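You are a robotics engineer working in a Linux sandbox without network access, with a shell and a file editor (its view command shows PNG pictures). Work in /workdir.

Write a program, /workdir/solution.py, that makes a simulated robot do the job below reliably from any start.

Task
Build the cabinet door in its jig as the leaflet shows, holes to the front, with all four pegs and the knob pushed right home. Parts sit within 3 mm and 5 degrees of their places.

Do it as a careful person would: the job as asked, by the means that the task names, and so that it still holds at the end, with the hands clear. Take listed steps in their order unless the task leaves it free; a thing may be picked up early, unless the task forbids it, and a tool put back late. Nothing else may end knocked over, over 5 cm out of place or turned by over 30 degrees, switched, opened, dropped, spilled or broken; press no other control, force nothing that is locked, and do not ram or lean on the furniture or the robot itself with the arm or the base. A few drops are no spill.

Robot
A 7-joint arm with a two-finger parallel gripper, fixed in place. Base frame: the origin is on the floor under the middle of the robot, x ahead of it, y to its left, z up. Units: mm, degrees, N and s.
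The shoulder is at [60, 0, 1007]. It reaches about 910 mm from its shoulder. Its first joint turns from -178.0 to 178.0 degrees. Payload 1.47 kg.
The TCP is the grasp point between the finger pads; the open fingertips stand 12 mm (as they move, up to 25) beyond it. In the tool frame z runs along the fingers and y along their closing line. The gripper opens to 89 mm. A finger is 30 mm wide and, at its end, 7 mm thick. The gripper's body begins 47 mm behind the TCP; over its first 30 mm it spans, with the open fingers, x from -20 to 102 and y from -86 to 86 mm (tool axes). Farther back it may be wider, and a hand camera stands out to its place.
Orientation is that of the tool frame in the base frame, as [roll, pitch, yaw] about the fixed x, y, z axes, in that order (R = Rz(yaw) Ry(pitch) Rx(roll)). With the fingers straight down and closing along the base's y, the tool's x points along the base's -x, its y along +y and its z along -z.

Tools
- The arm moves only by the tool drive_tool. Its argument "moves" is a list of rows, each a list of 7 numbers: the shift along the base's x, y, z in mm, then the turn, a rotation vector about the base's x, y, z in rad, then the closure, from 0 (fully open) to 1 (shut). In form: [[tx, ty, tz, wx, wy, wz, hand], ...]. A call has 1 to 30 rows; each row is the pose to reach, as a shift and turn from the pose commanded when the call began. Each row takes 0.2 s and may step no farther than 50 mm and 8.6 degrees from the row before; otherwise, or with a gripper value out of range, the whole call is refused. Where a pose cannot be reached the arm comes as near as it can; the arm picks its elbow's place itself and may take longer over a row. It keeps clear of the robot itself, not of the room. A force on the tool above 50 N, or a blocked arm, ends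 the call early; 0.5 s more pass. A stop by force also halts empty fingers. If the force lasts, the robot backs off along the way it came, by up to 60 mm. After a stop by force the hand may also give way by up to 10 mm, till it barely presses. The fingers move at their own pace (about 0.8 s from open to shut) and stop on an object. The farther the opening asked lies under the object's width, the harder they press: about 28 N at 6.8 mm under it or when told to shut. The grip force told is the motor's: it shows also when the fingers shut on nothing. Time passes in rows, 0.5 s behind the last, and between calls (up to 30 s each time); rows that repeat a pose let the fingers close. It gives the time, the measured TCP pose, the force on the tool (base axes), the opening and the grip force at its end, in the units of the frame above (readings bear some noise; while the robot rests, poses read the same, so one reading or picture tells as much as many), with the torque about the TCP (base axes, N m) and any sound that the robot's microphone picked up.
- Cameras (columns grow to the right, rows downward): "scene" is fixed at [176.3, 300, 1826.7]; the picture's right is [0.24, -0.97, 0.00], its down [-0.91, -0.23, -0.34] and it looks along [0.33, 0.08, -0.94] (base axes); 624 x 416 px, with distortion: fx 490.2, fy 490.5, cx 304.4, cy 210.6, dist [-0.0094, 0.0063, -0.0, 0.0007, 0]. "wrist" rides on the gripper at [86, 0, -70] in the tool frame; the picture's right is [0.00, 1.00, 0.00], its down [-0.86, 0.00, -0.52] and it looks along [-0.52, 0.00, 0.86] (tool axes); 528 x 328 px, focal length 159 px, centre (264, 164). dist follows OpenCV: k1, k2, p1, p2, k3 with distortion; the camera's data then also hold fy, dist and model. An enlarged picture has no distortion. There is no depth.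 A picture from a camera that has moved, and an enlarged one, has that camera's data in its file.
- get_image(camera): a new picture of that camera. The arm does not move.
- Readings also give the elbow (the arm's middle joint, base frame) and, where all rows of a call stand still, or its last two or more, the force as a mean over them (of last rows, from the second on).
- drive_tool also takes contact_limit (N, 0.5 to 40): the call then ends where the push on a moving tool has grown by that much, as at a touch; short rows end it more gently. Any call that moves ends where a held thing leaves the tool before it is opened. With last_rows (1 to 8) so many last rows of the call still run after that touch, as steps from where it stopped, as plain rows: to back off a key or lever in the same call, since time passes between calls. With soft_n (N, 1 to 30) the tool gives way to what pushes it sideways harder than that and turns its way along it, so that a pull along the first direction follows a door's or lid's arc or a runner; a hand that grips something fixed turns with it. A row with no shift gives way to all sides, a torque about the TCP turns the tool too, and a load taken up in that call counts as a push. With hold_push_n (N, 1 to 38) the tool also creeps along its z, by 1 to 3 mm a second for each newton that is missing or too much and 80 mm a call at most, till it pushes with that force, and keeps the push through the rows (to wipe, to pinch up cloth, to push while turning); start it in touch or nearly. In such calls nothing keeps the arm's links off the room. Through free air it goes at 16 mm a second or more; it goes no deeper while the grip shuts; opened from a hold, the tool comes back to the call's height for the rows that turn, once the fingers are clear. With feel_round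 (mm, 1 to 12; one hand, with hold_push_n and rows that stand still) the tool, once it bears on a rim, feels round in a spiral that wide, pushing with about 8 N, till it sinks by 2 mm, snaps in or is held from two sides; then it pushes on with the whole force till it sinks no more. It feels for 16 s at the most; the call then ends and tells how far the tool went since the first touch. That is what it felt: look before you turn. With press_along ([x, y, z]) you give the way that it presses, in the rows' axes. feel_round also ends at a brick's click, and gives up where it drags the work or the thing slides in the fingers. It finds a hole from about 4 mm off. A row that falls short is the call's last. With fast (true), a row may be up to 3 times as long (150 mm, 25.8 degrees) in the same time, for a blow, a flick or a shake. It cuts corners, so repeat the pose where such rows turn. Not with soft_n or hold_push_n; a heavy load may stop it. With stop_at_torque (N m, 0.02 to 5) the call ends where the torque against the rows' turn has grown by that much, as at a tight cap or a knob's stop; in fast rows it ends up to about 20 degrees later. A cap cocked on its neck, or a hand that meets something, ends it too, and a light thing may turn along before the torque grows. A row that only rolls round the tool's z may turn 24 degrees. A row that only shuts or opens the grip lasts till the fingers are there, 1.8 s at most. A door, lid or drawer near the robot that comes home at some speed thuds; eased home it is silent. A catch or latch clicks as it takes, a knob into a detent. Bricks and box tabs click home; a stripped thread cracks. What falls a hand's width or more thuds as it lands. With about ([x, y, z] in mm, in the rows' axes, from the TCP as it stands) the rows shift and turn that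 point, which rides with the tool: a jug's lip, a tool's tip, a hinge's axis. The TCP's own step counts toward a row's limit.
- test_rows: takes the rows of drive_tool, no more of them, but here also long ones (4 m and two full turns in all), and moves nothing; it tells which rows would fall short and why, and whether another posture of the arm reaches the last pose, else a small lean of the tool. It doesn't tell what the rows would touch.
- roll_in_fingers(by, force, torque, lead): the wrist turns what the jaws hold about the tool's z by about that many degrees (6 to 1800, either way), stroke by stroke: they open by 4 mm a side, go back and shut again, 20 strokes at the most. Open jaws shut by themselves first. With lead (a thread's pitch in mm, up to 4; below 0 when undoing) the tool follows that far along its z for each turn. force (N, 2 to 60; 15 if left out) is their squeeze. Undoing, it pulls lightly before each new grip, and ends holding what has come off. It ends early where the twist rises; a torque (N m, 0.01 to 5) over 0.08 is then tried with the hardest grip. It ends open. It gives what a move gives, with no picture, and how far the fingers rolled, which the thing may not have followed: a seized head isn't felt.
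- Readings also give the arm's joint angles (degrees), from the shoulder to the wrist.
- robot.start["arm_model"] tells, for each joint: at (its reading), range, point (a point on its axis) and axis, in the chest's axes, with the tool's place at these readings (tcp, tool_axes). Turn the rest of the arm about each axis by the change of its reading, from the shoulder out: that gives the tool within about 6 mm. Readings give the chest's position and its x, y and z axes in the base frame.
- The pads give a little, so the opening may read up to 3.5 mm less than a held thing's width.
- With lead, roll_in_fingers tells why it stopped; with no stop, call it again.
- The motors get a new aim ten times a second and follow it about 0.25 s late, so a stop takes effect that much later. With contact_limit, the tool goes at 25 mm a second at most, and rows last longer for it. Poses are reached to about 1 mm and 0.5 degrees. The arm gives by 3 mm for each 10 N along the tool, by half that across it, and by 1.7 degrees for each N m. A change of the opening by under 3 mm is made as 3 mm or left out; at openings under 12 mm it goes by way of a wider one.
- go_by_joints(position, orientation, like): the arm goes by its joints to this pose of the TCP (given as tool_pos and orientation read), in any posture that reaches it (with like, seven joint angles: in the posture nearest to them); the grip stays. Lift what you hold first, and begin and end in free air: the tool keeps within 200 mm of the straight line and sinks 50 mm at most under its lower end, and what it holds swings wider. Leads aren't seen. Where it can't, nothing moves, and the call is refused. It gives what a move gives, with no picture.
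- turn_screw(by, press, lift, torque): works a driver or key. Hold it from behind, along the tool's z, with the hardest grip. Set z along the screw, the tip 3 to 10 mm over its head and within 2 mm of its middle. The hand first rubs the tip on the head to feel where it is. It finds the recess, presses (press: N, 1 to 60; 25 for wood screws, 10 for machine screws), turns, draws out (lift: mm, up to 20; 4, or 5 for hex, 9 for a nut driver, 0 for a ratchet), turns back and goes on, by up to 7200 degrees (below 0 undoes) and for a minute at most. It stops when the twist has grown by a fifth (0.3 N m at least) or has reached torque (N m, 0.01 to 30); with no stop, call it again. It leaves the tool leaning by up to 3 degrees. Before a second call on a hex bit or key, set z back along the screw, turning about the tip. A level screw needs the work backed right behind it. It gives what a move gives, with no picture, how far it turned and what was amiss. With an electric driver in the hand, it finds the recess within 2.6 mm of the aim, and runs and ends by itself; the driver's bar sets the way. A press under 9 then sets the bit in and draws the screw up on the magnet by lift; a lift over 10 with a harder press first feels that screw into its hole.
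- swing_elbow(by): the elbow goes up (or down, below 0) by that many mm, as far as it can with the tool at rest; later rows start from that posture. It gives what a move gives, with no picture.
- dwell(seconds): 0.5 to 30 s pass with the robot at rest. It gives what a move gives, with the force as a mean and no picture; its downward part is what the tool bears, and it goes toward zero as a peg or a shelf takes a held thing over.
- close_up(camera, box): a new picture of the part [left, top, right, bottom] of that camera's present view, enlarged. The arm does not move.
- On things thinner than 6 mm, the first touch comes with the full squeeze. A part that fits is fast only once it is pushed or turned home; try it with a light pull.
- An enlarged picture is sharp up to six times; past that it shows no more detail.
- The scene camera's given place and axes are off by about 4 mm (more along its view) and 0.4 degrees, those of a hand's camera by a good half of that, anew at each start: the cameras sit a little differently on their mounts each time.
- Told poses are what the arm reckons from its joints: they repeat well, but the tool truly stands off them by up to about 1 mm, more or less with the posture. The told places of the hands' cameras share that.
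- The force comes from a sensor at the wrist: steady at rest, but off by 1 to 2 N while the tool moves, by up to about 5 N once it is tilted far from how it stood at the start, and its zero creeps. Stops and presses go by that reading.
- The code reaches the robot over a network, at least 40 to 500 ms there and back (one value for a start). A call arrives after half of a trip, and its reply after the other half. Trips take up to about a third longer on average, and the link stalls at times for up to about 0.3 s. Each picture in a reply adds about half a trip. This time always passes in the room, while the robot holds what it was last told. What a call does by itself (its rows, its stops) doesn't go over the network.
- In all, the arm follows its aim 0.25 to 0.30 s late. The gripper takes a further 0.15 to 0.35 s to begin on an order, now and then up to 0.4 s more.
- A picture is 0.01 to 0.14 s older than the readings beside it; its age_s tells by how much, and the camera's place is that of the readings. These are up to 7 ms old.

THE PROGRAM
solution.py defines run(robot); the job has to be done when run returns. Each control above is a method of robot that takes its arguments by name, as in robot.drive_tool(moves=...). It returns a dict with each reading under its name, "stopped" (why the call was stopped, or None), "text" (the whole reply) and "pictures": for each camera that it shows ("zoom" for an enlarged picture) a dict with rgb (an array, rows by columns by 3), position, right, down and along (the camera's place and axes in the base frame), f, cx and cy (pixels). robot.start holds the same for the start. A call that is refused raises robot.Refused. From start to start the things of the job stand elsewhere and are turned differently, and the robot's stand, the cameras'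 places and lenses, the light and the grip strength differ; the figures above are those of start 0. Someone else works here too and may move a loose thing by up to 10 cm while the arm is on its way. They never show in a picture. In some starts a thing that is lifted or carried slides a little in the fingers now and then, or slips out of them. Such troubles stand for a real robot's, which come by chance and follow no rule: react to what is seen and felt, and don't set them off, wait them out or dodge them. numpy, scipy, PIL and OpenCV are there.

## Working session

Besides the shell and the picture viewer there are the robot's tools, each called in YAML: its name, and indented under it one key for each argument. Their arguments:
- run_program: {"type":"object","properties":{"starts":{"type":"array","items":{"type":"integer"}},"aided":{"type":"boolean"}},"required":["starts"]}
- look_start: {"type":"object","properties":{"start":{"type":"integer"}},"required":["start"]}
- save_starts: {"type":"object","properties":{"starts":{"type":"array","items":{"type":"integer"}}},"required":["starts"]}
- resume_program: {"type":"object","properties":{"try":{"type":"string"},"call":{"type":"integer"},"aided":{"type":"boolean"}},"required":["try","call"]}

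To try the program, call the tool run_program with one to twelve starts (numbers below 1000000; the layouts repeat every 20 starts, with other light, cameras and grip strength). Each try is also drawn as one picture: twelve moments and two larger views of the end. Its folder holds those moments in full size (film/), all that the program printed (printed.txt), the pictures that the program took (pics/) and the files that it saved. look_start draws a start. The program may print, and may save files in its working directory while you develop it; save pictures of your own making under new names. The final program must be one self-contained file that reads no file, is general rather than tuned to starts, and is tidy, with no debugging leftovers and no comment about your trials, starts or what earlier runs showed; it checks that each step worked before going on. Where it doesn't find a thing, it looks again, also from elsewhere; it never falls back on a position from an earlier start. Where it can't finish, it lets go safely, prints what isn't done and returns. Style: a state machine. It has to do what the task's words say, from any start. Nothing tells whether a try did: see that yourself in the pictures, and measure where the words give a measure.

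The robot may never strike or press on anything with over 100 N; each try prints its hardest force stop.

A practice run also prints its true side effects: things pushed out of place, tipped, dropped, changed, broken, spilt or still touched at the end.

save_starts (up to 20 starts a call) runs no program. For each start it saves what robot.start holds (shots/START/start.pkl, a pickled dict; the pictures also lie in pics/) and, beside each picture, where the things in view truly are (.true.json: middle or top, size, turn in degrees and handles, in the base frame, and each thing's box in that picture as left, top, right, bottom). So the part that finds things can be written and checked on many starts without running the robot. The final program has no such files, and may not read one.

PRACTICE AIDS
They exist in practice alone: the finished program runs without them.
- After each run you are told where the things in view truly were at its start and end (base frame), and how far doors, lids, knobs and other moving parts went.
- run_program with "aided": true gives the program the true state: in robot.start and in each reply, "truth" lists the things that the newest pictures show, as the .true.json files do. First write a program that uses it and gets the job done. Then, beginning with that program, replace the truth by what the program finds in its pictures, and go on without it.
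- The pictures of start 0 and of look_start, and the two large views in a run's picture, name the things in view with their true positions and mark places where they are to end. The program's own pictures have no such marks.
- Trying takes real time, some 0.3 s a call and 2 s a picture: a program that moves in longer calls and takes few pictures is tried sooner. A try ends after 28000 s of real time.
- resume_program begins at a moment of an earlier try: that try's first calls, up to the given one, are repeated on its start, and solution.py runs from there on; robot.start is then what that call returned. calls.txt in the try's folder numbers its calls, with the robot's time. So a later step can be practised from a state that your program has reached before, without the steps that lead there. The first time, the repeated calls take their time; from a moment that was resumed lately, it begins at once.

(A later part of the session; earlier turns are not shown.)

run_program:
  starts: [331,332,333,334,335,336,337,338,339]

```text
start 331: the program ran to its end; ended at 710 s after 419 calls; force stops 0; side effects: none; picture: runs/040_start331/film.png
truly, at the start (base frame, mm): hinge stile middle [375.0, 238.0, 762.0], turned -45.0 degrees; knob stile middle [305.0, 213.0, 762.0], turned -43.0 degrees; end rail middle [177.0, 382.0, 829.0], turned -45.0 degrees; middle rail middle [233.0, 438.0, 829.0], turned -45.0 degrees; end rail middle [290.0, 495.0, 829.0], turned 135.0 degrees; door panel middle [601.0, 92.0, 808.0], turned -45.0 degrees; door panel middle [651.0, 142.0, 808.0], turned -45.0 degrees; square peg middle [491.0, 67.0, 766.0], turned -45.0 degrees; square peg middle [518.0, 43.0, 766.0], turned -54.0 degrees; square peg middle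 [556.0, 4.0, 766.0], turned -55.0 degrees; square peg middle [576.0, -18.0, 766.0], turned -45.0 degrees; wooden knob middle [664.0, -106.0, 751.0], turned 59.0 degrees
truly, at the end (base frame, mm): hinge stile middle [448.0, 308.0, 802.0], turned -45.0 degrees; knob stile middle [449.0, 308.0, 957.0], turned -45.0 degrees; end rail middle [358.0, 398.0, 880.0], turned -45.0 degrees; middle rail middle [448.0, 308.0, 880.0], turned -45.0 degrees; end rail middle [539.0, 217.0, 880.0], turned 135.0 degrees; door panel middle [403.0, 353.0, 879.0], turned -45.0 degrees; door panel middle [493.0, 262.0, 879.0], turned -45.0 degrees; square peg middle [351.0, 390.0, 950.0], turned -45.0 degrees; square peg middle [351.0, 390.0, 810.0], turned 135.0 degrees; square peg middle [532.0, 210.0, 950.0], turned -45.0 degrees; square peg middle [531.0, 210.0, 810.0], turned -45.0 degrees; wooden knob middle [485.0, 246.0, 961.0], turned -45.0 degrees
The door is built.

start 332: the program ran to its end; ended at 660 s after 417 calls; force stops 0; side effects: none; picture: runs/040_start332/film.png
truly, at the start (base frame, mm): hinge stile middle [531.0, 331.0, 762.0], turned -41.0 degrees; knob stile middle [463.0, 247.0, 762.0], turned -48.0 degrees; end rail middle [318.0, 453.0, 829.0], turned -45.0 degrees; middle rail middle [375.0, 509.0, 829.0], turned -45.0 degrees; end rail middle [431.0, 566.0, 829.0], turned 135.0 degrees; door panel middle [742.0, 163.0, 808.0], turned -45.0 degrees; door panel middle [792.0, 212.0, 808.0], turned -45.0 degrees; square peg middle [630.0, 138.0, 766.0], turned -48.0 degrees; square peg middle [661.0, 110.0, 766.0], turned -45.0 degrees; square peg middle [692.0, 77.0, 766.0], turned -51.0 degrees; square peg middle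 [720.0, 53.0, 766.0], turned -44.0 degrees; wooden knob middle [818.0, -41.0, 751.0], turned 37.0 degrees
truly, at the end (base frame, mm): hinge stile middle [590.0, 378.0, 802.0], turned -45.0 degrees; knob stile middle [590.0, 378.0, 957.0], turned -45.0 degrees; end rail middle [500.0, 468.0, 880.0], turned -45.0 degrees; middle rail middle [590.0, 378.0, 880.0], turned -45.0 degrees; end rail middle [680.0, 288.0, 880.0], turned 135.0 degrees; door panel middle [545.0, 423.0, 879.0], turned -45.0 degrees; door panel middle [635.0, 333.0, 879.0], turned -45.0 degrees; square peg middle [493.0, 461.0, 810.0], turned -45.0 degrees; square peg middle [673.0, 280.0, 810.0], turned -45.0 degrees; square peg middle [492.0, 461.0, 950.0], turned -44.0 degrees; square peg middle [673.0, 281.0, 950.0], turned -45.0 degrees; wooden knob middle [627.0, 316.0, 961.0], turned -59.0 degrees
The door is built.

start 333: the program ran to its end; ended at 838 s after 432 calls; force stops 0; side effects: none; picture: runs/040_start333/film.png
truly, at the start (base frame, mm): hinge stile middle [343.0, 344.0, 762.0], turned -43.0 degrees; knob stile middle [278.0, 289.0, 762.0], turned -50.0 degrees; end rail middle [141.0, 488.0, 829.0], turned -45.0 degrees; middle rail middle [198.0, 544.0, 829.0], turned -45.0 degrees; end rail middle [255.0, 601.0, 829.0], turned 135.0 degrees; door panel middle [566.0, 198.0, 808.0], turned -45.0 degrees; door panel middle [615.0, 247.0, 808.0], turned -45.0 degrees; square peg middle [451.0, 176.0, 766.0], turned -50.0 degrees; square peg middle [484.0, 145.0, 766.0], turned -45.0 degrees; square peg middle [507.0, 122.0, 766.0], turned -53.0 degrees; square peg middle [532.0, 102.0, 766.0], turned -47.0 degrees; wooden knob middle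 [612.0, -2.0, 751.0], turned -12.0 degrees; leaflet middle [793.0, 334.0, 873.0], turned -43.0 degrees
truly, at the end (base frame, mm): hinge stile middle [413.0, 413.0, 802.0], turned -45.0 degrees; knob stile middle [413.0, 414.0, 957.0], turned -45.0 degrees; end rail middle [323.0, 504.0, 880.0], turned -45.0 degrees; middle rail middle [413.0, 414.0, 880.0], turned -45.0 degrees; end rail middle [504.0, 323.0, 880.0], turned 135.0 degrees; door panel middle [368.0, 458.0, 879.0], turned -45.0 degrees; door panel middle [459.0, 368.0, 879.0], turned -45.0 degrees; square peg middle [316.0, 496.0, 810.0], turned -45.0 degrees; square peg middle [315.0, 496.0, 950.0], turned 135.0 degrees; square peg middle [496.0, 316.0, 950.0], turned -44.0 degrees; square peg middle [496.0, 316.0, 810.0], turned -45.0 degrees; wooden knob middle [450.0, 351.0, 961.0], turned 135.0 degrees
The door is built.

start 334: the program ran to its end; ended at 779 s after 459 calls; force stops 0; side effects: none; picture: runs/040_start334/film.png
truly, at the start (base frame, mm): hinge stile middle [522.0, 332.0, 762.0], turned -40.0 degrees; knob stile middle [491.0, 266.0, 762.0], turned -42.0 degrees; end rail middle [318.0, 453.0, 829.0], turned -45.0 degrees; middle rail middle [375.0, 509.0, 829.0], turned -45.0 degrees; end rail middle [431.0, 566.0, 829.0], turned 135.0 degrees; door panel middle [742.0, 163.0, 808.0], turned -45.0 degrees; door panel middle [792.0, 212.0, 808.0], turned -45.0 degrees; square peg middle [633.0, 138.0, 766.0], turned -45.0 degrees; square peg middle [649.0, 116.0, 766.0], turned -45.0 degrees; square peg middle [689.0, 81.0, 766.0], turned -45.0 degrees; square peg middle [708.0, 61.0, 766.0], turned -45.0 degrees; wooden knob middle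 [788.0, -9.0, 751.0], turned 180.0 degrees
truly, at the end (base frame, mm): hinge stile middle [590.0, 378.0, 802.0], turned -45.0 degrees; knob stile middle [590.0, 378.0, 957.0], turned -45.0 degrees; end rail middle [500.0, 469.0, 880.0], turned -45.0 degrees; middle rail middle [590.0, 378.0, 880.0], turned -45.0 degrees; end rail middle [680.0, 288.0, 880.0], turned 135.0 degrees; door panel middle [545.0, 423.0, 879.0], turned -45.0 degrees; door panel middle [635.0, 333.0, 879.0], turned -45.0 degrees; square peg middle [673.0, 280.0, 810.0], turned -45.0 degrees; square peg middle [492.0, 461.0, 810.0], turned -45.0 degrees; square peg middle [492.0, 461.0, 950.0], turned -44.0 degrees; square peg middle [673.0, 281.0, 950.0], turned -45.0 degrees; wooden knob middle [627.0, 316.0, 961.0], turned 135.0 degrees
The door is built.

start 335: the program ran to its end; ended at 636 s after 421 calls; force stops 0; side effects: none; picture: runs/040_start335/film.png
truly, at the start (base frame, mm): hinge stile middle [394.0, 250.0, 762.0], turned -49.0 degrees; knob stile middle [322.0, 188.0, 762.0], turned -43.0 degrees; end rail middle [177.0, 382.0, 829.0], turned -45.0 degrees; middle rail middle [233.0, 438.0, 829.0], turned -45.0 degrees; end rail middle [290.0, 495.0, 829.0], turned 135.0 degrees; door panel middle [601.0, 92.0, 808.0], turned -45.0 degrees; door panel middle [651.0, 142.0, 808.0], turned -45.0 degrees; square peg middle [487.0, 76.0, 766.0], turned -53.0 degrees; square peg middle [511.0, 45.0, 766.0], turned -40.0 degrees; square peg middle [542.0, 16.0, 766.0], turned -40.0 degrees; square peg middle [576.0, -18.0, 766.0], turned -45.0 degrees; wooden knob middle [614.0, -55.0, 772.0], turned -45.0 degrees
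truly, at the end (base frame, mm): hinge stile middle [449.0, 307.0, 802.0], turned -45.0 degrees; knob stile middle [449.0, 307.0, 957.0], turned -45.0 degrees; end rail middle [359.0, 397.0, 880.0], turned -45.0 degrees; middle rail middle [450.0, 307.0, 880.0], turned -45.0 degrees; end rail middle [540.0, 217.0, 880.0], turned 135.0 degrees; door panel middle [405.0, 351.0, 879.0], turned -45.0 degrees; door panel middle [495.0, 261.0, 879.0], turned -45.0 degrees; square peg middle [532.0, 210.0, 950.0], turned -45.0 degrees; square peg middle [532.0, 209.0, 810.0], turned -45.0 degrees; square peg middle [351.0, 390.0, 810.0], turned 135.0 degrees; square peg middle [352.0, 390.0, 950.0], turned -45.0 degrees; wooden knob middle [486.0, 245.0, 961.0], turned -45.0 degrees
The door is built.

start 336: the program ran to its end; ended at 694 s after 425 calls; force stops 0; side effects: none; picture: runs/040_start336/film.png
truly, at the start (base frame, mm): hinge stile middle [414.0, 409.0, 762.0], turned -48.0 degrees; knob stile middle [339.0, 367.0, 762.0], turned -47.0 degrees; end rail middle [212.0, 559.0, 829.0], turned -45.0 degrees; middle rail middle [269.0, 615.0, 829.0], turned -45.0 degrees; end rail middle [325.0, 672.0, 829.0], turned 135.0 degrees; door panel middle [636.0, 269.0, 808.0], turned -45.0 degrees; door panel middle [686.0, 318.0, 808.0], turned -45.0 degrees; square peg middle [519.0, 246.0, 766.0], turned -48.0 degrees; square peg middle [543.0, 225.0, 766.0], turned -46.0 degrees; square peg middle [576.0, 194.0, 766.0], turned -41.0 degrees; square peg middle [612.0, 159.0, 766.0], turned -45.0 degrees; wooden knob middle [683.0, 85.0, 751.0], turned -176.0 degrees
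truly, at the end (base frame, mm): hinge stile middle [484.0, 484.0, 802.0], turned -45.0 degrees; knob stile middle [484.0, 484.0, 957.0], turned -45.0 degrees; end rail middle [394.0, 574.0, 880.0], turned -45.0 degrees; middle rail middle [484.0, 484.0, 880.0], turned -45.0 degrees; end rail middle [574.0, 394.0, 880.0], turned 135.0 degrees; door panel middle [438.0, 530.0, 879.0], turned 135.0 degrees; door panel middle [529.0, 439.0, 879.0], turned -45.0 degrees; square peg middle [386.0, 567.0, 810.0], turned -45.0 degrees; square peg middle [567.0, 386.0, 810.0], turned -45.0 degrees; square peg middle [386.0, 567.0, 950.0], turned -45.0 degrees; square peg middle [567.0, 387.0, 950.0], turned -45.0 degrees; wooden knob middle [521.0, 422.0, 961.0], turned -45.0 degrees
The door is built.

start 337: the program ran to its end; ended at 849 s after 438 calls; force stops 0; side effects: none; picture: runs/040_start337/film.png
truly, at the start (base frame, mm): hinge stile middle [412.0, 447.0, 762.0], turned -50.0 degrees; knob stile middle [387.0, 373.0, 762.0], turned -52.0 degrees; end rail middle [212.0, 559.0, 829.0], turned -45.0 degrees; middle rail middle [269.0, 615.0, 829.0], turned -45.0 degrees; end rail middle [325.0, 672.0, 829.0], turned 135.0 degrees; door panel middle [636.0, 269.0, 808.0], turned -45.0 degrees; door panel middle [686.0, 318.0, 808.0], turned -45.0 degrees; square peg middle [530.0, 240.0, 766.0], turned -54.0 degrees; square peg middle [555.0, 216.0, 766.0], turned -45.0 degrees; square peg middle [583.0, 187.0, 766.0], turned -45.0 degrees; square peg middle [610.0, 160.0, 766.0], turned -60.0 degrees; wooden knob middle [660.0, 82.0, 751.0], turned -2.0 degrees
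truly, at the end (base frame, mm): hinge stile middle [484.0, 484.0, 802.0], turned -45.0 degrees; knob stile middle [483.0, 485.0, 957.0], turned -45.0 degrees; end rail middle [394.0, 575.0, 880.0], turned -45.0 degrees; middle rail middle [484.0, 485.0, 880.0], turned -45.0 degrees; end rail middle [574.0, 395.0, 880.0], turned 135.0 degrees; door panel middle [438.0, 530.0, 879.0], turned 135.0 degrees; door panel middle [528.0, 440.0, 879.0], turned -45.0 degrees; square peg middle [566.0, 387.0, 810.0], turned -45.0 degrees; square peg middle [386.0, 567.0, 810.0], turned 135.0 degrees; square peg middle [386.0, 567.0, 950.0], turned -45.0 degrees; square peg middle [566.0, 388.0, 950.0], turned -45.0 degrees; wooden knob middle [520.0, 423.0, 961.0], turned -45.0 degrees
The door is built.

start 338: the program ran to its end; ended at 635 s after 413 calls; force stops 0; side effects: none; picture: runs/040_start338/film.png
truly, at the start (base frame, mm): hinge stile middle [369.0, 409.0, 762.0], turned -54.0 degrees; knob stile middle [342.0, 302.0, 762.0], turned -50.0 degrees; end rail middle [177.0, 523.0, 829.0], turned -45.0 degrees; middle rail middle [233.0, 580.0, 829.0], turned -45.0 degrees; end rail middle [290.0, 636.0, 829.0], turned 135.0 degrees; door panel middle [601.0, 233.0, 808.0], turned -45.0 degrees; door panel middle [650.0, 283.0, 808.0], turned -45.0 degrees; square peg middle [491.0, 209.0, 766.0], turned -45.0 degrees; square peg middle [524.0, 177.0, 766.0], turned -41.0 degrees; square peg middle [557.0, 139.0, 766.0], turned -48.0 degrees; square peg middle [576.0, 124.0, 766.0], turned -45.0 degrees; wooden knob middle [671.0, 35.0, 751.0], turned -91.0 degrees
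truly, at the end (base frame, mm): hinge stile middle [448.0, 449.0, 802.0], turned -45.0 degrees; knob stile middle [448.0, 450.0, 957.0], turned -45.0 degrees; end rail middle [358.0, 540.0, 880.0], turned -45.0 degrees; middle rail middle [448.0, 450.0, 880.0], turned -45.0 degrees; end rail middle [538.0, 359.0, 880.0], turned 135.0 degrees; door panel middle [403.0, 495.0, 879.0], turned -45.0 degrees; door panel middle [493.0, 404.0, 879.0], turned -45.0 degrees; square peg middle [531.0, 352.0, 810.0], turned -45.0 degrees; square peg middle [350.0, 532.0, 810.0], turned 135.0 degrees; square peg middle [350.0, 533.0, 950.0], turned -45.0 degrees; square peg middle [531.0, 352.0, 950.0], turned -45.0 degrees; wooden knob middle [485.0, 387.0, 961.0], turned 135.0 degrees
The door is built.

start 339: the program ran to its end; ended at 685 s after 413 calls; force stops 0; side effects: none; picture: runs/040_start339/film.png
truly, at the start (base frame, mm): hinge stile middle [398.0, 295.0, 762.0], turned -41.0 degrees; knob stile middle [308.0, 257.0, 762.0], turned -49.0 degrees; end rail middle [177.0, 453.0, 829.0], turned -45.0 degrees; middle rail middle [233.0, 509.0, 829.0], turned -45.0 degrees; end rail middle [290.0, 566.0, 829.0], turned 135.0 degrees; door panel middle [601.0, 163.0, 808.0], turned -45.0 degrees; door panel middle [650.0, 212.0, 808.0], turned -45.0 degrees; square peg middle [496.0, 138.0, 766.0], turned -46.0 degrees; square peg middle [515.0, 113.0, 766.0], turned -49.0 degrees; square peg middle [550.0, 83.0, 766.0], turned -49.0 degrees; square peg middle [576.0, 53.0, 766.0], turned -45.0 degrees; wooden knob middle [671.0, -24.0, 751.0], turned 121.0 degrees
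truly, at the end (base frame, mm): hinge stile middle [448.0, 378.0, 802.0], turned -45.0 degrees; knob stile middle [448.0, 379.0, 957.0], turned -45.0 degrees; end rail middle [358.0, 469.0, 880.0], turned -45.0 degrees; middle rail middle [448.0, 379.0, 880.0], turned -45.0 degrees; end rail middle [538.0, 289.0, 880.0], turned 135.0 degrees; door panel middle [402.0, 424.0, 879.0], turned -45.0 degrees; door panel middle [493.0, 333.0, 879.0], turned -45.0 degrees; square peg middle [531.0, 282.0, 950.0], turned -45.0 degrees; square peg middle [350.0, 462.0, 950.0], turned -45.0 degrees; square peg middle [351.0, 461.0, 810.0], turned 135.0 degrees; square peg middle [531.0, 281.0, 810.0], turned -45.0 degrees; wooden knob middle [485.0, 317.0, 961.0], turned -47.0 degrees
The door is built.
```

View /workdir/runs/040_start335/film.png

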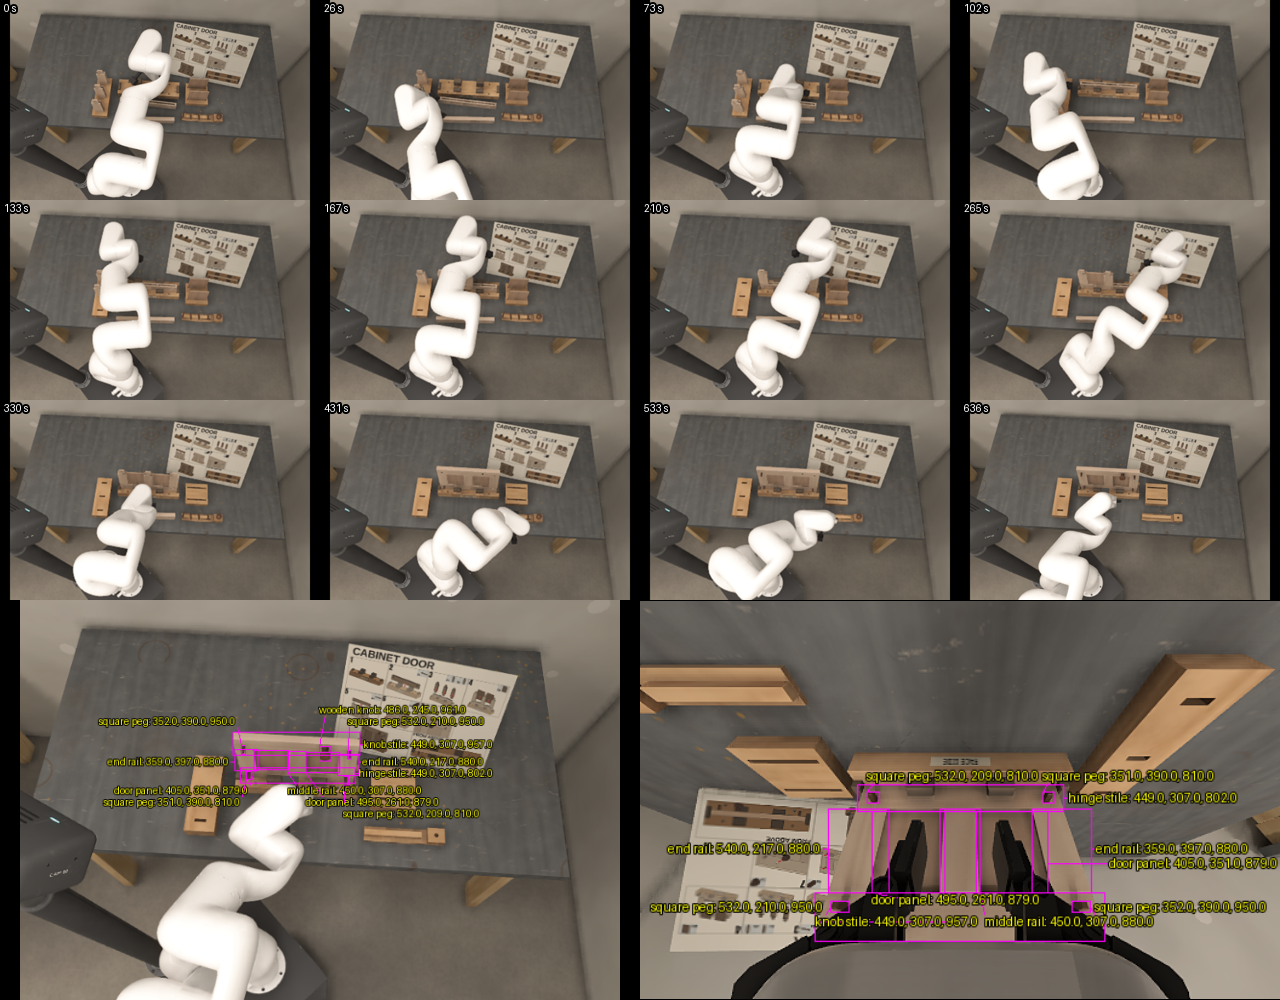

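```bash
cd /workdir && cp solution.py v/solution_040.py && rm -rf v/src_040 && cp -r src v/src_040; cat tools/verdict.py; ls runs/040_start335 runs/040_start335/film
```

```text
# verdict.py RUN... : last true places of the parts against their seats (aided runs)
import sys; __name__='x'; A_=sys.argv[1:]
exec(open('/workdir/tools/stock.py').read())
E={}
for run in A_:
    R=record(run); m=[t for c in R[1:30] for t in c[2].get('truth') or [] if t['name']=='middle rail'][0]; Y_=turn(Z,round(m['yaw']/45)*45)
    J=shift(*(np.array(m['centre'])-apply(Y_,[-245,-60,89])))@Y_
    u,v,_=J[:3,3]@Y_[:3,:3]; J=Y_@shift(round(u/50)*50,685+round((v-685)/50)*50,740)
    T=[t for c in R[-4:] for t in c[2].get('truth') or [] if t['name'] in TN]; out=[]
    for st in leaflet():
        e=min([apply(inv(J),t['centre'])-st.seat[:3,3] for t in T if TN[t['name']] is st.kind.shape] or [np.full(3,99.)],key=np.linalg.norm)
        E.setdefault(st.name,[]).append(e); out.append('%.1f'%np.linalg.norm(e) if np.linalg.norm(e)<2.2 else '%s%s'%(st.name,e.round(1)))
    print(run,'worst',max(out,key=lambda o:(len(o),o)),[o for o in out if len(o)>3][1:] or '')
if len(A_)>15:
    for k,e in E.items(): print(k,np.mean(e,0),np.std(e,0),np.abs(e).max(0))
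runs/040_start335:
calls.txt
film
film.png
pics
printed.txt
solution.py

runs/040_start335/film:
00_0s.png
01_26s.png
02_73s.png
03_102s.png
04_133s.png
05_167s.png
06_210s.png
07_265s.png
08_330s.png
09_431s.png
10_533s.png
11_636s.png
```

run_program:
  starts: [340,341,342,343,344,345,346,347,348]

```text
start 340: the program ran to its end; ended at 787 s after 427 calls; force stops 0; side effects: none; picture: runs/041_start340/film.png
truly, at the start (base frame, mm): hinge stile middle [404.0, 416.0, 762.0], turned -43.0 degrees; knob stile middle [344.0, 390.0, 762.0], turned -48.0 degrees; end rail middle [212.0, 559.0, 829.0], turned -45.0 degrees; middle rail middle [269.0, 615.0, 829.0], turned -45.0 degrees; end rail middle [325.0, 672.0, 829.0], turned 135.0 degrees; door panel middle [636.0, 269.0, 808.0], turned -45.0 degrees; door panel middle [686.0, 318.0, 808.0], turned -45.0 degrees; square peg middle [527.0, 244.0, 766.0], turned -45.0 degrees; square peg middle [550.0, 215.0, 766.0], turned -43.0 degrees; square peg middle [583.0, 187.0, 766.0], turned -45.0 degrees; square peg middle [607.0, 159.0, 766.0], turned -42.0 degrees; wooden knob middle [649.0, 122.0, 772.0], turned -45.0 degrees
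truly, at the end (base frame, mm): hinge stile middle [484.0, 484.0, 802.0], turned -45.0 degrees; knob stile middle [484.0, 485.0, 957.0], turned -45.0 degrees; end rail middle [394.0, 574.0, 880.0], turned -45.0 degrees; middle rail middle [484.0, 484.0, 880.0], turned -45.0 degrees; end rail middle [575.0, 394.0, 880.0], turned 135.0 degrees; door panel middle [439.0, 529.0, 879.0], turned 135.0 degrees; door panel middle [529.0, 440.0, 879.0], turned -45.0 degrees; square peg middle [386.0, 567.0, 950.0], turned -45.0 degrees; square peg middle [387.0, 567.0, 810.0], turned -45.0 degrees; square peg middle [567.0, 387.0, 950.0], turned -45.0 degrees; square peg middle [567.0, 386.0, 810.0], turned -45.0 degrees; wooden knob middle [521.0, 422.0, 961.0], turned 135.0 degrees
The door is built.

start 341: the program ran to its end; ended at 734 s after 437 calls; force stops 0; side effects: none; picture: runs/041_start341/film.png
truly, at the start (base frame, mm): hinge stile middle [439.0, 244.0, 762.0], turned -46.0 degrees; knob stile middle [407.0, 179.0, 762.0], turned -46.0 degrees; end rail middle [247.0, 382.0, 829.0], turned -45.0 degrees; middle rail middle [304.0, 438.0, 829.0], turned -45.0 degrees; end rail middle [361.0, 495.0, 829.0], turned 135.0 degrees; door panel middle [672.0, 92.0, 808.0], turned -45.0 degrees; door panel middle [721.0, 142.0, 808.0], turned -45.0 degrees; square peg middle [561.0, 69.0, 766.0], turned -40.0 degrees; square peg middle [590.0, 39.0, 766.0], turned -45.0 degrees; square peg middle [619.0, 11.0, 766.0], turned -45.0 degrees; square peg middle [647.0, -18.0, 766.0], turned -45.0 degrees; wooden knob middle [739.0, -82.0, 760.0], turned -42.0 degrees
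truly, at the end (base frame, mm): hinge stile middle [519.0, 307.0, 802.0], turned -45.0 degrees; knob stile middle [520.0, 307.0, 957.0], turned -45.0 degrees; end rail middle [429.0, 398.0, 880.0], turned -45.0 degrees; middle rail middle [519.0, 307.0, 880.0], turned -45.0 degrees; end rail middle [610.0, 217.0, 880.0], turned 135.0 degrees; door panel middle [474.0, 353.0, 879.0], turned -45.0 degrees; door panel middle [565.0, 262.0, 879.0], turned -45.0 degrees; square peg middle [422.0, 390.0, 950.0], turned -44.0 degrees; square peg middle [422.0, 390.0, 810.0], turned 135.0 degrees; square peg middle [603.0, 209.0, 950.0], turned -45.0 degrees; square peg middle [602.0, 210.0, 810.0], turned -45.0 degrees; wooden knob middle [556.0, 245.0, 961.0], turned -45.0 degrees
The door is built.

start 342: the program ran to its end; ended at 813 s after 458 calls; force stops 0; side effects: none; picture: runs/041_start342/film.png
truly, at the start (base frame, mm): hinge stile middle [379.0, 268.0, 762.0], turned -47.0 degrees; knob stile middle [296.0, 252.0, 762.0], turned -46.0 degrees; end rail middle [141.0, 417.0, 829.0], turned -45.0 degrees; middle rail middle [198.0, 474.0, 829.0], turned -45.0 degrees; end rail middle [254.0, 530.0, 829.0], turned 135.0 degrees; door panel middle [566.0, 127.0, 808.0], turned -45.0 degrees; door panel middle [615.0, 177.0, 808.0], turned -45.0 degrees; square peg middle [462.0, 100.0, 766.0], turned -52.0 degrees; square peg middle [489.0, 69.0, 766.0], turned -40.0 degrees; square peg middle [517.0, 37.0, 766.0], turned -40.0 degrees; square peg middle [541.0, 23.0, 766.0], turned -47.0 degrees; wooden knob middle [614.0, -63.0, 760.0], turned -64.0 degrees
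truly, at the end (base frame, mm): hinge stile middle [413.0, 343.0, 802.0], turned -45.0 degrees; knob stile middle [414.0, 343.0, 957.0], turned -45.0 degrees; end rail middle [323.0, 433.0, 880.0], turned -45.0 degrees; middle rail middle [413.0, 343.0, 880.0], turned -45.0 degrees; end rail middle [504.0, 252.0, 880.0], turned 135.0 degrees; door panel middle [368.0, 388.0, 879.0], turned -45.0 degrees; door panel middle [458.0, 297.0, 879.0], turned -45.0 degrees; square peg middle [497.0, 245.0, 950.0], turned -45.0 degrees; square peg middle [316.0, 425.0, 950.0], turned -45.0 degrees; square peg middle [496.0, 245.0, 810.0], turned -45.0 degrees; square peg middle [315.0, 425.0, 810.0], turned 135.0 degrees; wooden knob middle [450.0, 280.0, 961.0], turned -45.0 degrees
The door is built.

start 343: the program ran to its end; ended at 866 s after 481 calls; force stops 0; side effects: none; picture: runs/041_start343/film.png
truly, at the start (base frame, mm): hinge stile middle [433.0, 281.0, 762.0], turned -42.0 degrees; knob stile middle [371.0, 244.0, 762.0], turned -45.0 degrees; end rail middle [212.0, 417.0, 829.0], turned -45.0 degrees; middle rail middle [269.0, 474.0, 829.0], turned -45.0 degrees; end rail middle [325.0, 530.0, 829.0], turned 135.0 degrees; door panel middle [636.0, 127.0, 808.0], turned -45.0 degrees; door panel middle [686.0, 177.0, 808.0], turned -45.0 degrees; square peg middle [526.0, 104.0, 766.0], turned -39.0 degrees; square peg middle [566.0, 61.0, 766.0], turned -46.0 degrees; square peg middle [583.0, 46.0, 766.0], turned -45.0 degrees; square peg middle [612.0, 18.0, 766.0], turned -45.0 degrees; wooden knob middle [649.0, -20.0, 772.0], turned -45.0 degrees
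truly, at the end (base frame, mm): hinge stile middle [484.0, 343.0, 802.0], turned -45.0 degrees; knob stile middle [484.0, 344.0, 957.0], turned -45.0 degrees; end rail middle [574.0, 253.0, 880.0], turned 135.0 degrees; middle rail middle [484.0, 343.0, 880.0], turned -45.0 degrees; end rail middle [394.0, 433.0, 880.0], turned -45.0 degrees; door panel middle [439.0, 388.0, 879.0], turned -45.0 degrees; door panel middle [528.0, 298.0, 879.0], turned -45.0 degrees; square peg middle [566.0, 245.0, 810.0], turned -45.0 degrees; square peg middle [386.0, 426.0, 950.0], turned -45.0 degrees; square peg middle [567.0, 246.0, 950.0], turned -45.0 degrees; square peg middle [386.0, 425.0, 810.0], turned 135.0 degrees; wooden knob middle [521.0, 281.0, 961.0], turned 135.0 degrees
grasp: the part has left the fingers
The door is built.

start 344: the program ran to its end; ended at 676 s after 405 calls; force stops 0; side effects: none; picture: runs/041_start344/film.png
truly, at the start (base frame, mm): hinge stile middle [505.0, 274.0, 762.0], turned -40.0 degrees; knob stile middle [440.0, 229.0, 762.0], turned -44.0 degrees; end rail middle [283.0, 417.0, 829.0], turned -45.0 degrees; middle rail middle [339.0, 474.0, 829.0], turned -45.0 degrees; end rail middle [396.0, 530.0, 829.0], turned 135.0 degrees; door panel middle [707.0, 127.0, 808.0], turned -45.0 degrees; door panel middle [757.0, 177.0, 808.0], turned -45.0 degrees; square peg middle [604.0, 103.0, 766.0], turned -47.0 degrees; square peg middle [634.0, 72.0, 766.0], turned -46.0 degrees; square peg middle [659.0, 43.0, 766.0], turned -48.0 degrees; square peg middle [681.0, 12.0, 766.0], turned -44.0 degrees; wooden knob middle [720.0, -20.0, 772.0], turned -45.0 degrees
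truly, at the end (base frame, mm): hinge stile middle [555.0, 342.0, 802.0], turned -45.0 degrees; knob stile middle [555.0, 343.0, 957.0], turned -45.0 degrees; end rail middle [465.0, 433.0, 880.0], turned -45.0 degrees; middle rail middle [555.0, 343.0, 880.0], turned -45.0 degrees; end rail middle [645.0, 252.0, 880.0], turned 135.0 degrees; door panel middle [509.0, 388.0, 879.0], turned -45.0 degrees; door panel middle [600.0, 297.0, 879.0], turned -45.0 degrees; square peg middle [638.0, 246.0, 950.0], turned -45.0 degrees; square peg middle [457.0, 426.0, 950.0], turned -45.0 degrees; square peg middle [638.0, 245.0, 810.0], turned -45.0 degrees; square peg middle [457.0, 425.0, 810.0], turned -44.0 degrees; wooden knob middle [592.0, 281.0, 961.0], turned 135.0 degrees
The door is built.

start 345: the program ran to its end; ended at 683 s after 410 calls; force stops 0; side effects: none; picture: runs/041_start345/film.png
truly, at the start (base frame, mm): hinge stile middle [355.0, 280.0, 762.0], turned -51.0 degrees; knob stile middle [304.0, 226.0, 762.0], turned -44.0 degrees; end rail middle [141.0, 417.0, 829.0], turned -45.0 degrees; middle rail middle [198.0, 474.0, 829.0], turned -45.0 degrees; end rail middle [254.0, 530.0, 829.0], turned 135.0 degrees; door panel middle [566.0, 127.0, 808.0], turned -45.0 degrees; door panel middle [615.0, 177.0, 808.0], turned -45.0 degrees; square peg middle [456.0, 103.0, 766.0], turned -45.0 degrees; square peg middle [489.0, 69.0, 766.0], turned -47.0 degrees; square peg middle [510.0, 46.0, 766.0], turned -46.0 degrees; square peg middle [549.0, 14.0, 766.0], turned -43.0 degrees; wooden knob middle [612.0, -81.0, 751.0], turned 140.0 degrees
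truly, at the end (base frame, mm): hinge stile middle [414.0, 342.0, 802.0], turned -45.0 degrees; knob stile middle [414.0, 342.0, 957.0], turned -45.0 degrees; end rail middle [324.0, 433.0, 880.0], turned -45.0 degrees; middle rail middle [414.0, 342.0, 880.0], turned -45.0 degrees; end rail middle [504.0, 252.0, 880.0], turned 135.0 degrees; door panel middle [368.0, 388.0, 879.0], turned -45.0 degrees; door panel middle [459.0, 297.0, 879.0], turned -45.0 degrees; square peg middle [497.0, 245.0, 950.0], turned -45.0 degrees; square peg middle [316.0, 425.0, 950.0], turned -45.0 degrees; square peg middle [496.0, 245.0, 810.0], turned -45.0 degrees; square peg middle [316.0, 425.0, 810.0], turned 135.0 degrees; wooden knob middle [450.0, 280.0, 961.0], turned -45.0 degrees
The door is built.

start 346: the program ran to its end; ended at 673 s after 449 calls; force stops 0; side effects: none; picture: runs/041_start346/film.png
truly, at the start (base frame, mm): hinge stile middle [328.0, 322.0, 762.0], turned -43.0 degrees; knob stile middle [258.0, 271.0, 762.0], turned -58.0 degrees; end rail middle [106.0, 453.0, 829.0], turned -45.0 degrees; middle rail middle [163.0, 509.0, 829.0], turned -45.0 degrees; end rail middle [219.0, 566.0, 829.0], turned 135.0 degrees; door panel middle [530.0, 163.0, 808.0], turned -45.0 degrees; door panel middle [580.0, 212.0, 808.0], turned -45.0 degrees; square peg middle [428.0, 136.0, 766.0], turned -53.0 degrees; square peg middle [452.0, 104.0, 766.0], turned -44.0 degrees; square peg middle [488.0, 75.0, 766.0], turned -44.0 degrees; square peg middle [506.0, 53.0, 766.0], turned -45.0 degrees; wooden knob middle [538.0, -22.0, 751.0], turned -176.0 degrees
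truly, at the end (base frame, mm): hinge stile middle [378.0, 378.0, 802.0], turned -45.0 degrees; knob stile middle [378.0, 378.0, 957.0], turned -45.0 degrees; end rail middle [288.0, 468.0, 880.0], turned -45.0 degrees; middle rail middle [378.0, 378.0, 880.0], turned -45.0 degrees; end rail middle [468.0, 288.0, 880.0], turned 135.0 degrees; door panel middle [333.0, 423.0, 879.0], turned -45.0 degrees; door panel middle [424.0, 332.0, 879.0], turned -45.0 degrees; square peg middle [461.0, 280.0, 950.0], turned -45.0 degrees; square peg middle [238.0, 393.0, 744.0], turned -172.0 degrees; square peg middle [280.0, 461.0, 950.0], turned 135.0 degrees; square peg middle [461.0, 280.0, 810.0], turned -45.0 degrees; wooden knob middle [415.0, 316.0, 961.0], turned 135.0 degrees
The door is built.

start 347: the program ran to its end; ended at 612 s after 408 calls; force stops 0; side effects: none; picture: runs/041_start347/film.png
truly, at the start (base frame, mm): hinge stile middle [414.0, 295.0, 762.0], turned -43.0 degrees; knob stile middle [356.0, 277.0, 762.0], turned -42.0 degrees; end rail middle [177.0, 453.0, 829.0], turned -45.0 degrees; middle rail middle [233.0, 509.0, 829.0], turned -45.0 degrees; end rail middle [290.0, 566.0, 829.0], turned 135.0 degrees; door panel middle [601.0, 163.0, 808.0], turned -45.0 degrees; door panel middle [650.0, 212.0, 808.0], turned -45.0 degrees; square peg middle [501.0, 129.0, 766.0], turned -41.0 degrees; square peg middle [521.0, 108.0, 766.0], turned -41.0 degrees; square peg middle [548.0, 81.0, 766.0], turned -45.0 degrees; square peg middle [576.0, 53.0, 766.0], turned -45.0 degrees; wooden knob middle [680.0, -44.0, 751.0], turned 29.0 degrees
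truly, at the end (base frame, mm): hinge stile middle [448.0, 378.0, 802.0], turned -45.0 degrees; knob stile middle [448.0, 379.0, 957.0], turned -45.0 degrees; end rail middle [358.0, 469.0, 880.0], turned -45.0 degrees; middle rail middle [448.0, 379.0, 880.0], turned -45.0 degrees; end rail middle [538.0, 288.0, 880.0], turned 135.0 degrees; door panel middle [403.0, 424.0, 879.0], turned -45.0 degrees; door panel middle [493.0, 334.0, 879.0], turned -45.0 degrees; square peg middle [531.0, 281.0, 950.0], turned -45.0 degrees; square peg middle [350.0, 461.0, 950.0], turned -44.0 degrees; square peg middle [350.0, 461.0, 810.0], turned 135.0 degrees; square peg middle [531.0, 281.0, 810.0], turned -45.0 degrees; wooden knob middle [485.0, 317.0, 961.0], turned 135.0 degrees
The door is built.

start 348: the program ran to its end; ended at 773 s after 419 calls; force stops 0; side effects: none; picture: runs/041_start348/film.png
truly, at the start (base frame, mm): hinge stile middle [380.0, 312.0, 762.0], turned -53.0 degrees; knob stile middle [320.0, 278.0, 762.0], turned -42.0 degrees; end rail middle [177.0, 453.0, 829.0], turned -45.0 degrees; middle rail middle [233.0, 509.0, 829.0], turned -45.0 degrees; end rail middle [290.0, 566.0, 829.0], turned 135.0 degrees; door panel middle [601.0, 163.0, 808.0], turned -45.0 degrees; door panel middle [650.0, 212.0, 808.0], turned -45.0 degrees; square peg middle [489.0, 145.0, 766.0], turned -46.0 degrees; square peg middle [508.0, 124.0, 766.0], turned -49.0 degrees; square peg middle [541.0, 91.0, 766.0], turned -41.0 degrees; square peg middle [576.0, 53.0, 766.0], turned -45.0 degrees; wooden knob middle [614.0, 16.0, 772.0], turned -45.0 degrees
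truly, at the end (base frame, mm): hinge stile middle [448.0, 378.0, 802.0], turned -45.0 degrees; knob stile middle [449.0, 379.0, 957.0], turned -45.0 degrees; end rail middle [358.0, 469.0, 880.0], turned -45.0 degrees; middle rail middle [448.0, 379.0, 880.0], turned -45.0 degrees; end rail middle [539.0, 288.0, 880.0], turned 135.0 degrees; door panel middle [403.0, 424.0, 879.0], turned -45.0 degrees; door panel middle [494.0, 333.0, 879.0], turned -45.0 degrees; square peg middle [532.0, 281.0, 950.0], turned -46.0 degrees; square peg middle [351.0, 461.0, 950.0], turned -45.0 degrees; square peg middle [350.0, 461.0, 810.0], turned 135.0 degrees; square peg middle [531.0, 281.0, 810.0], turned -46.0 degrees; wooden knob middle [485.0, 316.0, 961.0], turned -45.0 degrees
The door is built.
```

```bash
cd /workdir; ls runs/041_start346/pics | wc -l; sed -n 1,3p runs/041_start346/calls.txt | cut -c1-300; awk 'NR>195 && NR<300' runs/041_start346/calls.txt | cut -c1-130
```

```text
270
1 5.3 s drive_tool
2 5.7 s close_up
3 7.9 s drive_tool
196 334.0 s drive_tool
197 334.4 s close_up
198 334.6 s close_up
199 337.5 s drive_tool
200 337.9 s close_up
201 338.1 s close_up
202 339.1 s drive_tool
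203 342.3 s drive_tool
204 345.5 s drive_tool
205 347.1 s drive_tool
206 348.7 s drive_tool
207 349.1 s close_up
208 349.3 s close_up
209 351.6 s drive_tool
210 353.5 s drive_tool
211 356.9 s drive_tool
212 359.3 s drive_tool
213 359.7 s close_up
214 361.1 s drive_tool
215 364.2 s drive_tool
216 365.5 s drive_tool
217 366.4 s drive_tool
218 367.6 s drive_tool
219 369.6 s drive_tool
220 370.9 s drive_tool
221 371.9 s drive_tool
222 375.1 s drive_tool
223 378.3 s drive_tool
224 381.5 s drive_tool
225 382.9 s drive_tool
226 383.3 s close_up
227 383.5 s close_up
228 386.2 s drive_tool
229 386.6 s close_up
230 386.8 s close_up
231 387.8 s drive_tool
232 389.1 s drive_tool
233 389.9 s drive_tool
234 390.7 s drive_tool
235 391.5 s drive_tool
236 392.5 s drive_tool
237 393.8 s drive_tool
238 394.2 s close_up
239 394.4 s close_up
240 395.4 s drive_tool
241 395.8 s close_up
242 396.0 s close_up
243 397.0 s drive_tool
244 398.4 s drive_tool
245 399.2 s drive_tool
246 400.1 s drive_tool
247 400.9 s drive_tool
248 402.0 s drive_tool
249 403.4 s drive_tool
250 403.8 s close_up
251 404.0 s close_up
252 405.1 s drive_tool
253 405.6 s close_up
254 405.9 s close_up
255 406.9 s drive_tool
256 408.3 s drive_tool
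257 409.1 s drive_tool
258 409.9 s drive_tool
259 410.7 s drive_tool
260 411.7 s drive_tool
261 412.6 s drive_tool
262 413.4 s drive_tool
263 414.2 s drive_tool
264 415.0 s drive_tool
265 415.8 s drive_tool
266 416.6 s drive_tool
267 417.8 s drive_tool
268 419.2 s drive_tool
269 420.9 s drive_tool
270 421.3 s close_up
271 424.7 s drive_tool
272 425.1 s close_up
273 425.3 s close_up
274 427.9 s drive_tool
275 432.1 s drive_tool
276 436.3 s drive_tool
277 440.3 s drive_tool
278 441.4 s swing_elbow
279 442.9 s drive_tool
280 443.3 s close_up
281 445.4 s drive_tool
282 445.8 s close_up
283 447.0 s drive_tool
284 447.8 s drive_tool
285 451.6 s drive_tool
286 453.1 s drive_tool
287 453.9 s drive_tool
288 455.3 s drive_tool
289 457.3 s drive_tool
290 458.2 s drive_tool
291 460.0 s drive_tool
292 462.6 s drive_tool
293 463.9 s drive_tool
294 464.3 s close_up
295 464.4 s close_up
296 467.2 s drive_tool
297 467.6 s close_up
298 467.8 s close_up
299 468.8 s drive_tool
```

View /workdir/runs/041_start346/film.png

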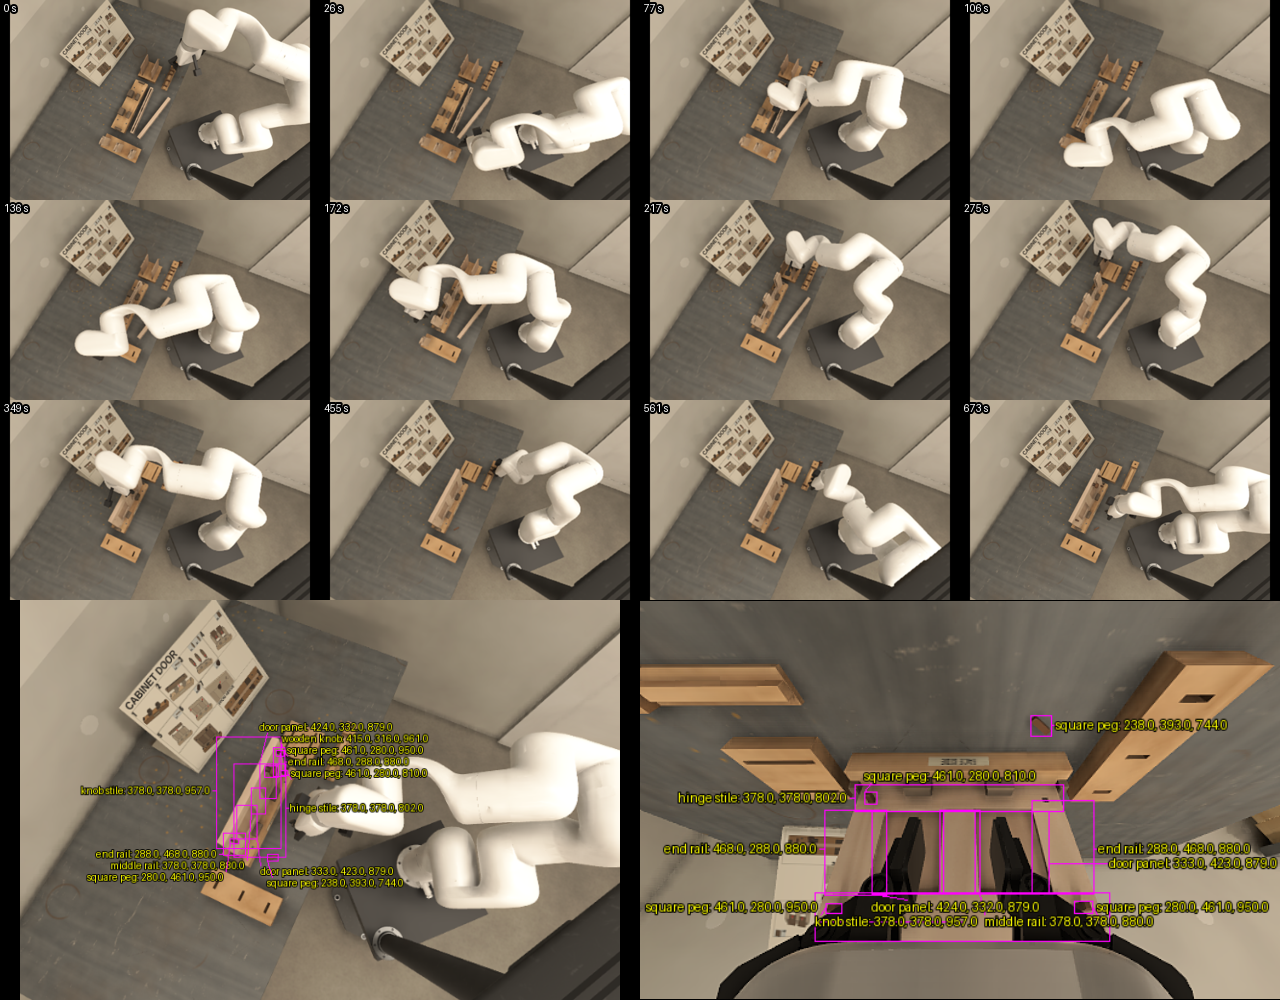

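```bash
cd /workdir && ls runs/041_start346/pics | grep png | tr '\n' ' ' | cut -c1-2600; cat tools/mont.py; cat runs/041_start346/pics/$(ls runs/041_start346/pics | grep json | sed -n 80p) | head -c 900
```

```text
000_scene.png 000_wrist.png 003_zoom.png 005_zoom.png 006_zoom.png 008_zoom.png 010_zoom.png 012_zoom.png 013_zoom.png 016_zoom.png 017_zoom.png 018_zoom.png 020_zoom.png 021_zoom.png 024_zoom.png 025_zoom.png 029_zoom.png 030_zoom.png 031_zoom.png 033_zoom.png 037_zoom.png 046_zoom.png 047_zoom.png 050_zoom.png 051_zoom.png 059_zoom.png 060_zoom.png 064_zoom.png 073_zoom.png 074_zoom.png 075_zoom.png 078_zoom.png 079_zoom.png 080_zoom.png 087_zoom.png 088_zoom.png 089_zoom.png 094_zoom.png 103_zoom.png 104_zoom.png 105_zoom.png 108_zoom.png 109_zoom.png 110_zoom.png 117_zoom.png 118_zoom.png 119_zoom.png 126_zoom.png 135_zoom.png 136_zoom.png 137_zoom.png 140_zoom.png 141_zoom.png 142_zoom.png 149_zoom.png 150_zoom.png 151_zoom.png 156_zoom.png 164_zoom.png 165_zoom.png 166_zoom.png 169_zoom.png 170_zoom.png 171_zoom.png 181_zoom.png 183_zoom.png 184_zoom.png 188_zoom.png 198_zoom.png 199_zoom.png 200_zoom.png 202_zoom.png 203_zoom.png 204_zoom.png 215_zoom.png 216_zoom.png 217_zoom.png 220_zoom.png 229_zoom.png 230_zoom.png 232_zoom.png 233_zoom.png 240_zoom.png 241_zoom.png 246_zoom.png 260_zoom.png 261_zoom.png 263_zoom.png 264_zoom.png 273_zoom.png 274_zoom.png 276_zoom.png 277_zoom.png 285_zoom.png 286_zoom.png 288_zoom.png 289_zoom.png 306_zoom.png 308_zoom.png 309_zoom.png 317_zoom.png 319_zoom.png 332_zoom.png 333_zoom.png 335_zoom.png 336_zoom.png 354_zoom.png 356_zoom.png 357_zoom.png 361_zoom.png 375_zoom.png 376_zoom.png 378_zoom.png 379_zoom.png 398_zoom.png 400_zoom.png 401_zoom.png 409_zoom.png 420_zoom.png 421_zoom.png 423_zoom.png 424_zoom.png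 442_zoom.png 444_zoom.png 445_zoom.png 449_zoom.png 464_zoom.png 465_zoom.png 467_zoom.png 468_zoom.png 484_zoom.png 487_zoom.png 488_zoom.png 493_zoom.png 494_zoom.png 
import sys, cv2, numpy as np
def mont(out, files, cols=2, scale=1.0):
    ims=[cv2.imread(f) if isinstance(f,str) else f for f in files]
    ims=[cv2.resize(i,None,fx=scale,fy=scale,interpolation=cv2.INTER_CUBIC if scale>1 else cv2.INTER_AREA) for i in ims]
    h=max(i.shape[0] for i in ims); w=max(i.shape[1] for i in ims)
    rows=(len(ims)+cols-1)//cols
    M=np.zeros((rows*h,cols*w,3),np.uint8)
    for k,i in enumerate(ims):
        M[k//cols*h:k//cols*h+i.shape[0],k%cols*w:k%cols*w+i.shape[1]]=i
    cv2.imwrite(out,M)
if __name__=='__main__':
    mont(sys.argv[1],sys.argv[4:],int(sys.argv[2]),float(sys.argv[3]))
{"position": [283.6, 403.7, 1072.3], "right": [0.7038, 0.7104, 0.0018], "down": [0.6074, -0.6031, 0.5171], "along": [0.3685, -0.3628, -0.8559], "f": 160.5, "cx": 266.5, "cy": 164.0, "age_s": 0.037}
```

```bash
cd /workdir/runs/041_start346/pics && python3 /workdir/tools/mont.py /tmp/p346.png 4 0.85 246_zoom.png 261_zoom.png 264_zoom.png 274_zoom.png 277_zoom.png 286_zoom.png 289_zoom.png 306_zoom.png 308_zoom.png 309_zoom.png 354_zoom.png 357_zoom.png
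```

```text
(no output)
```

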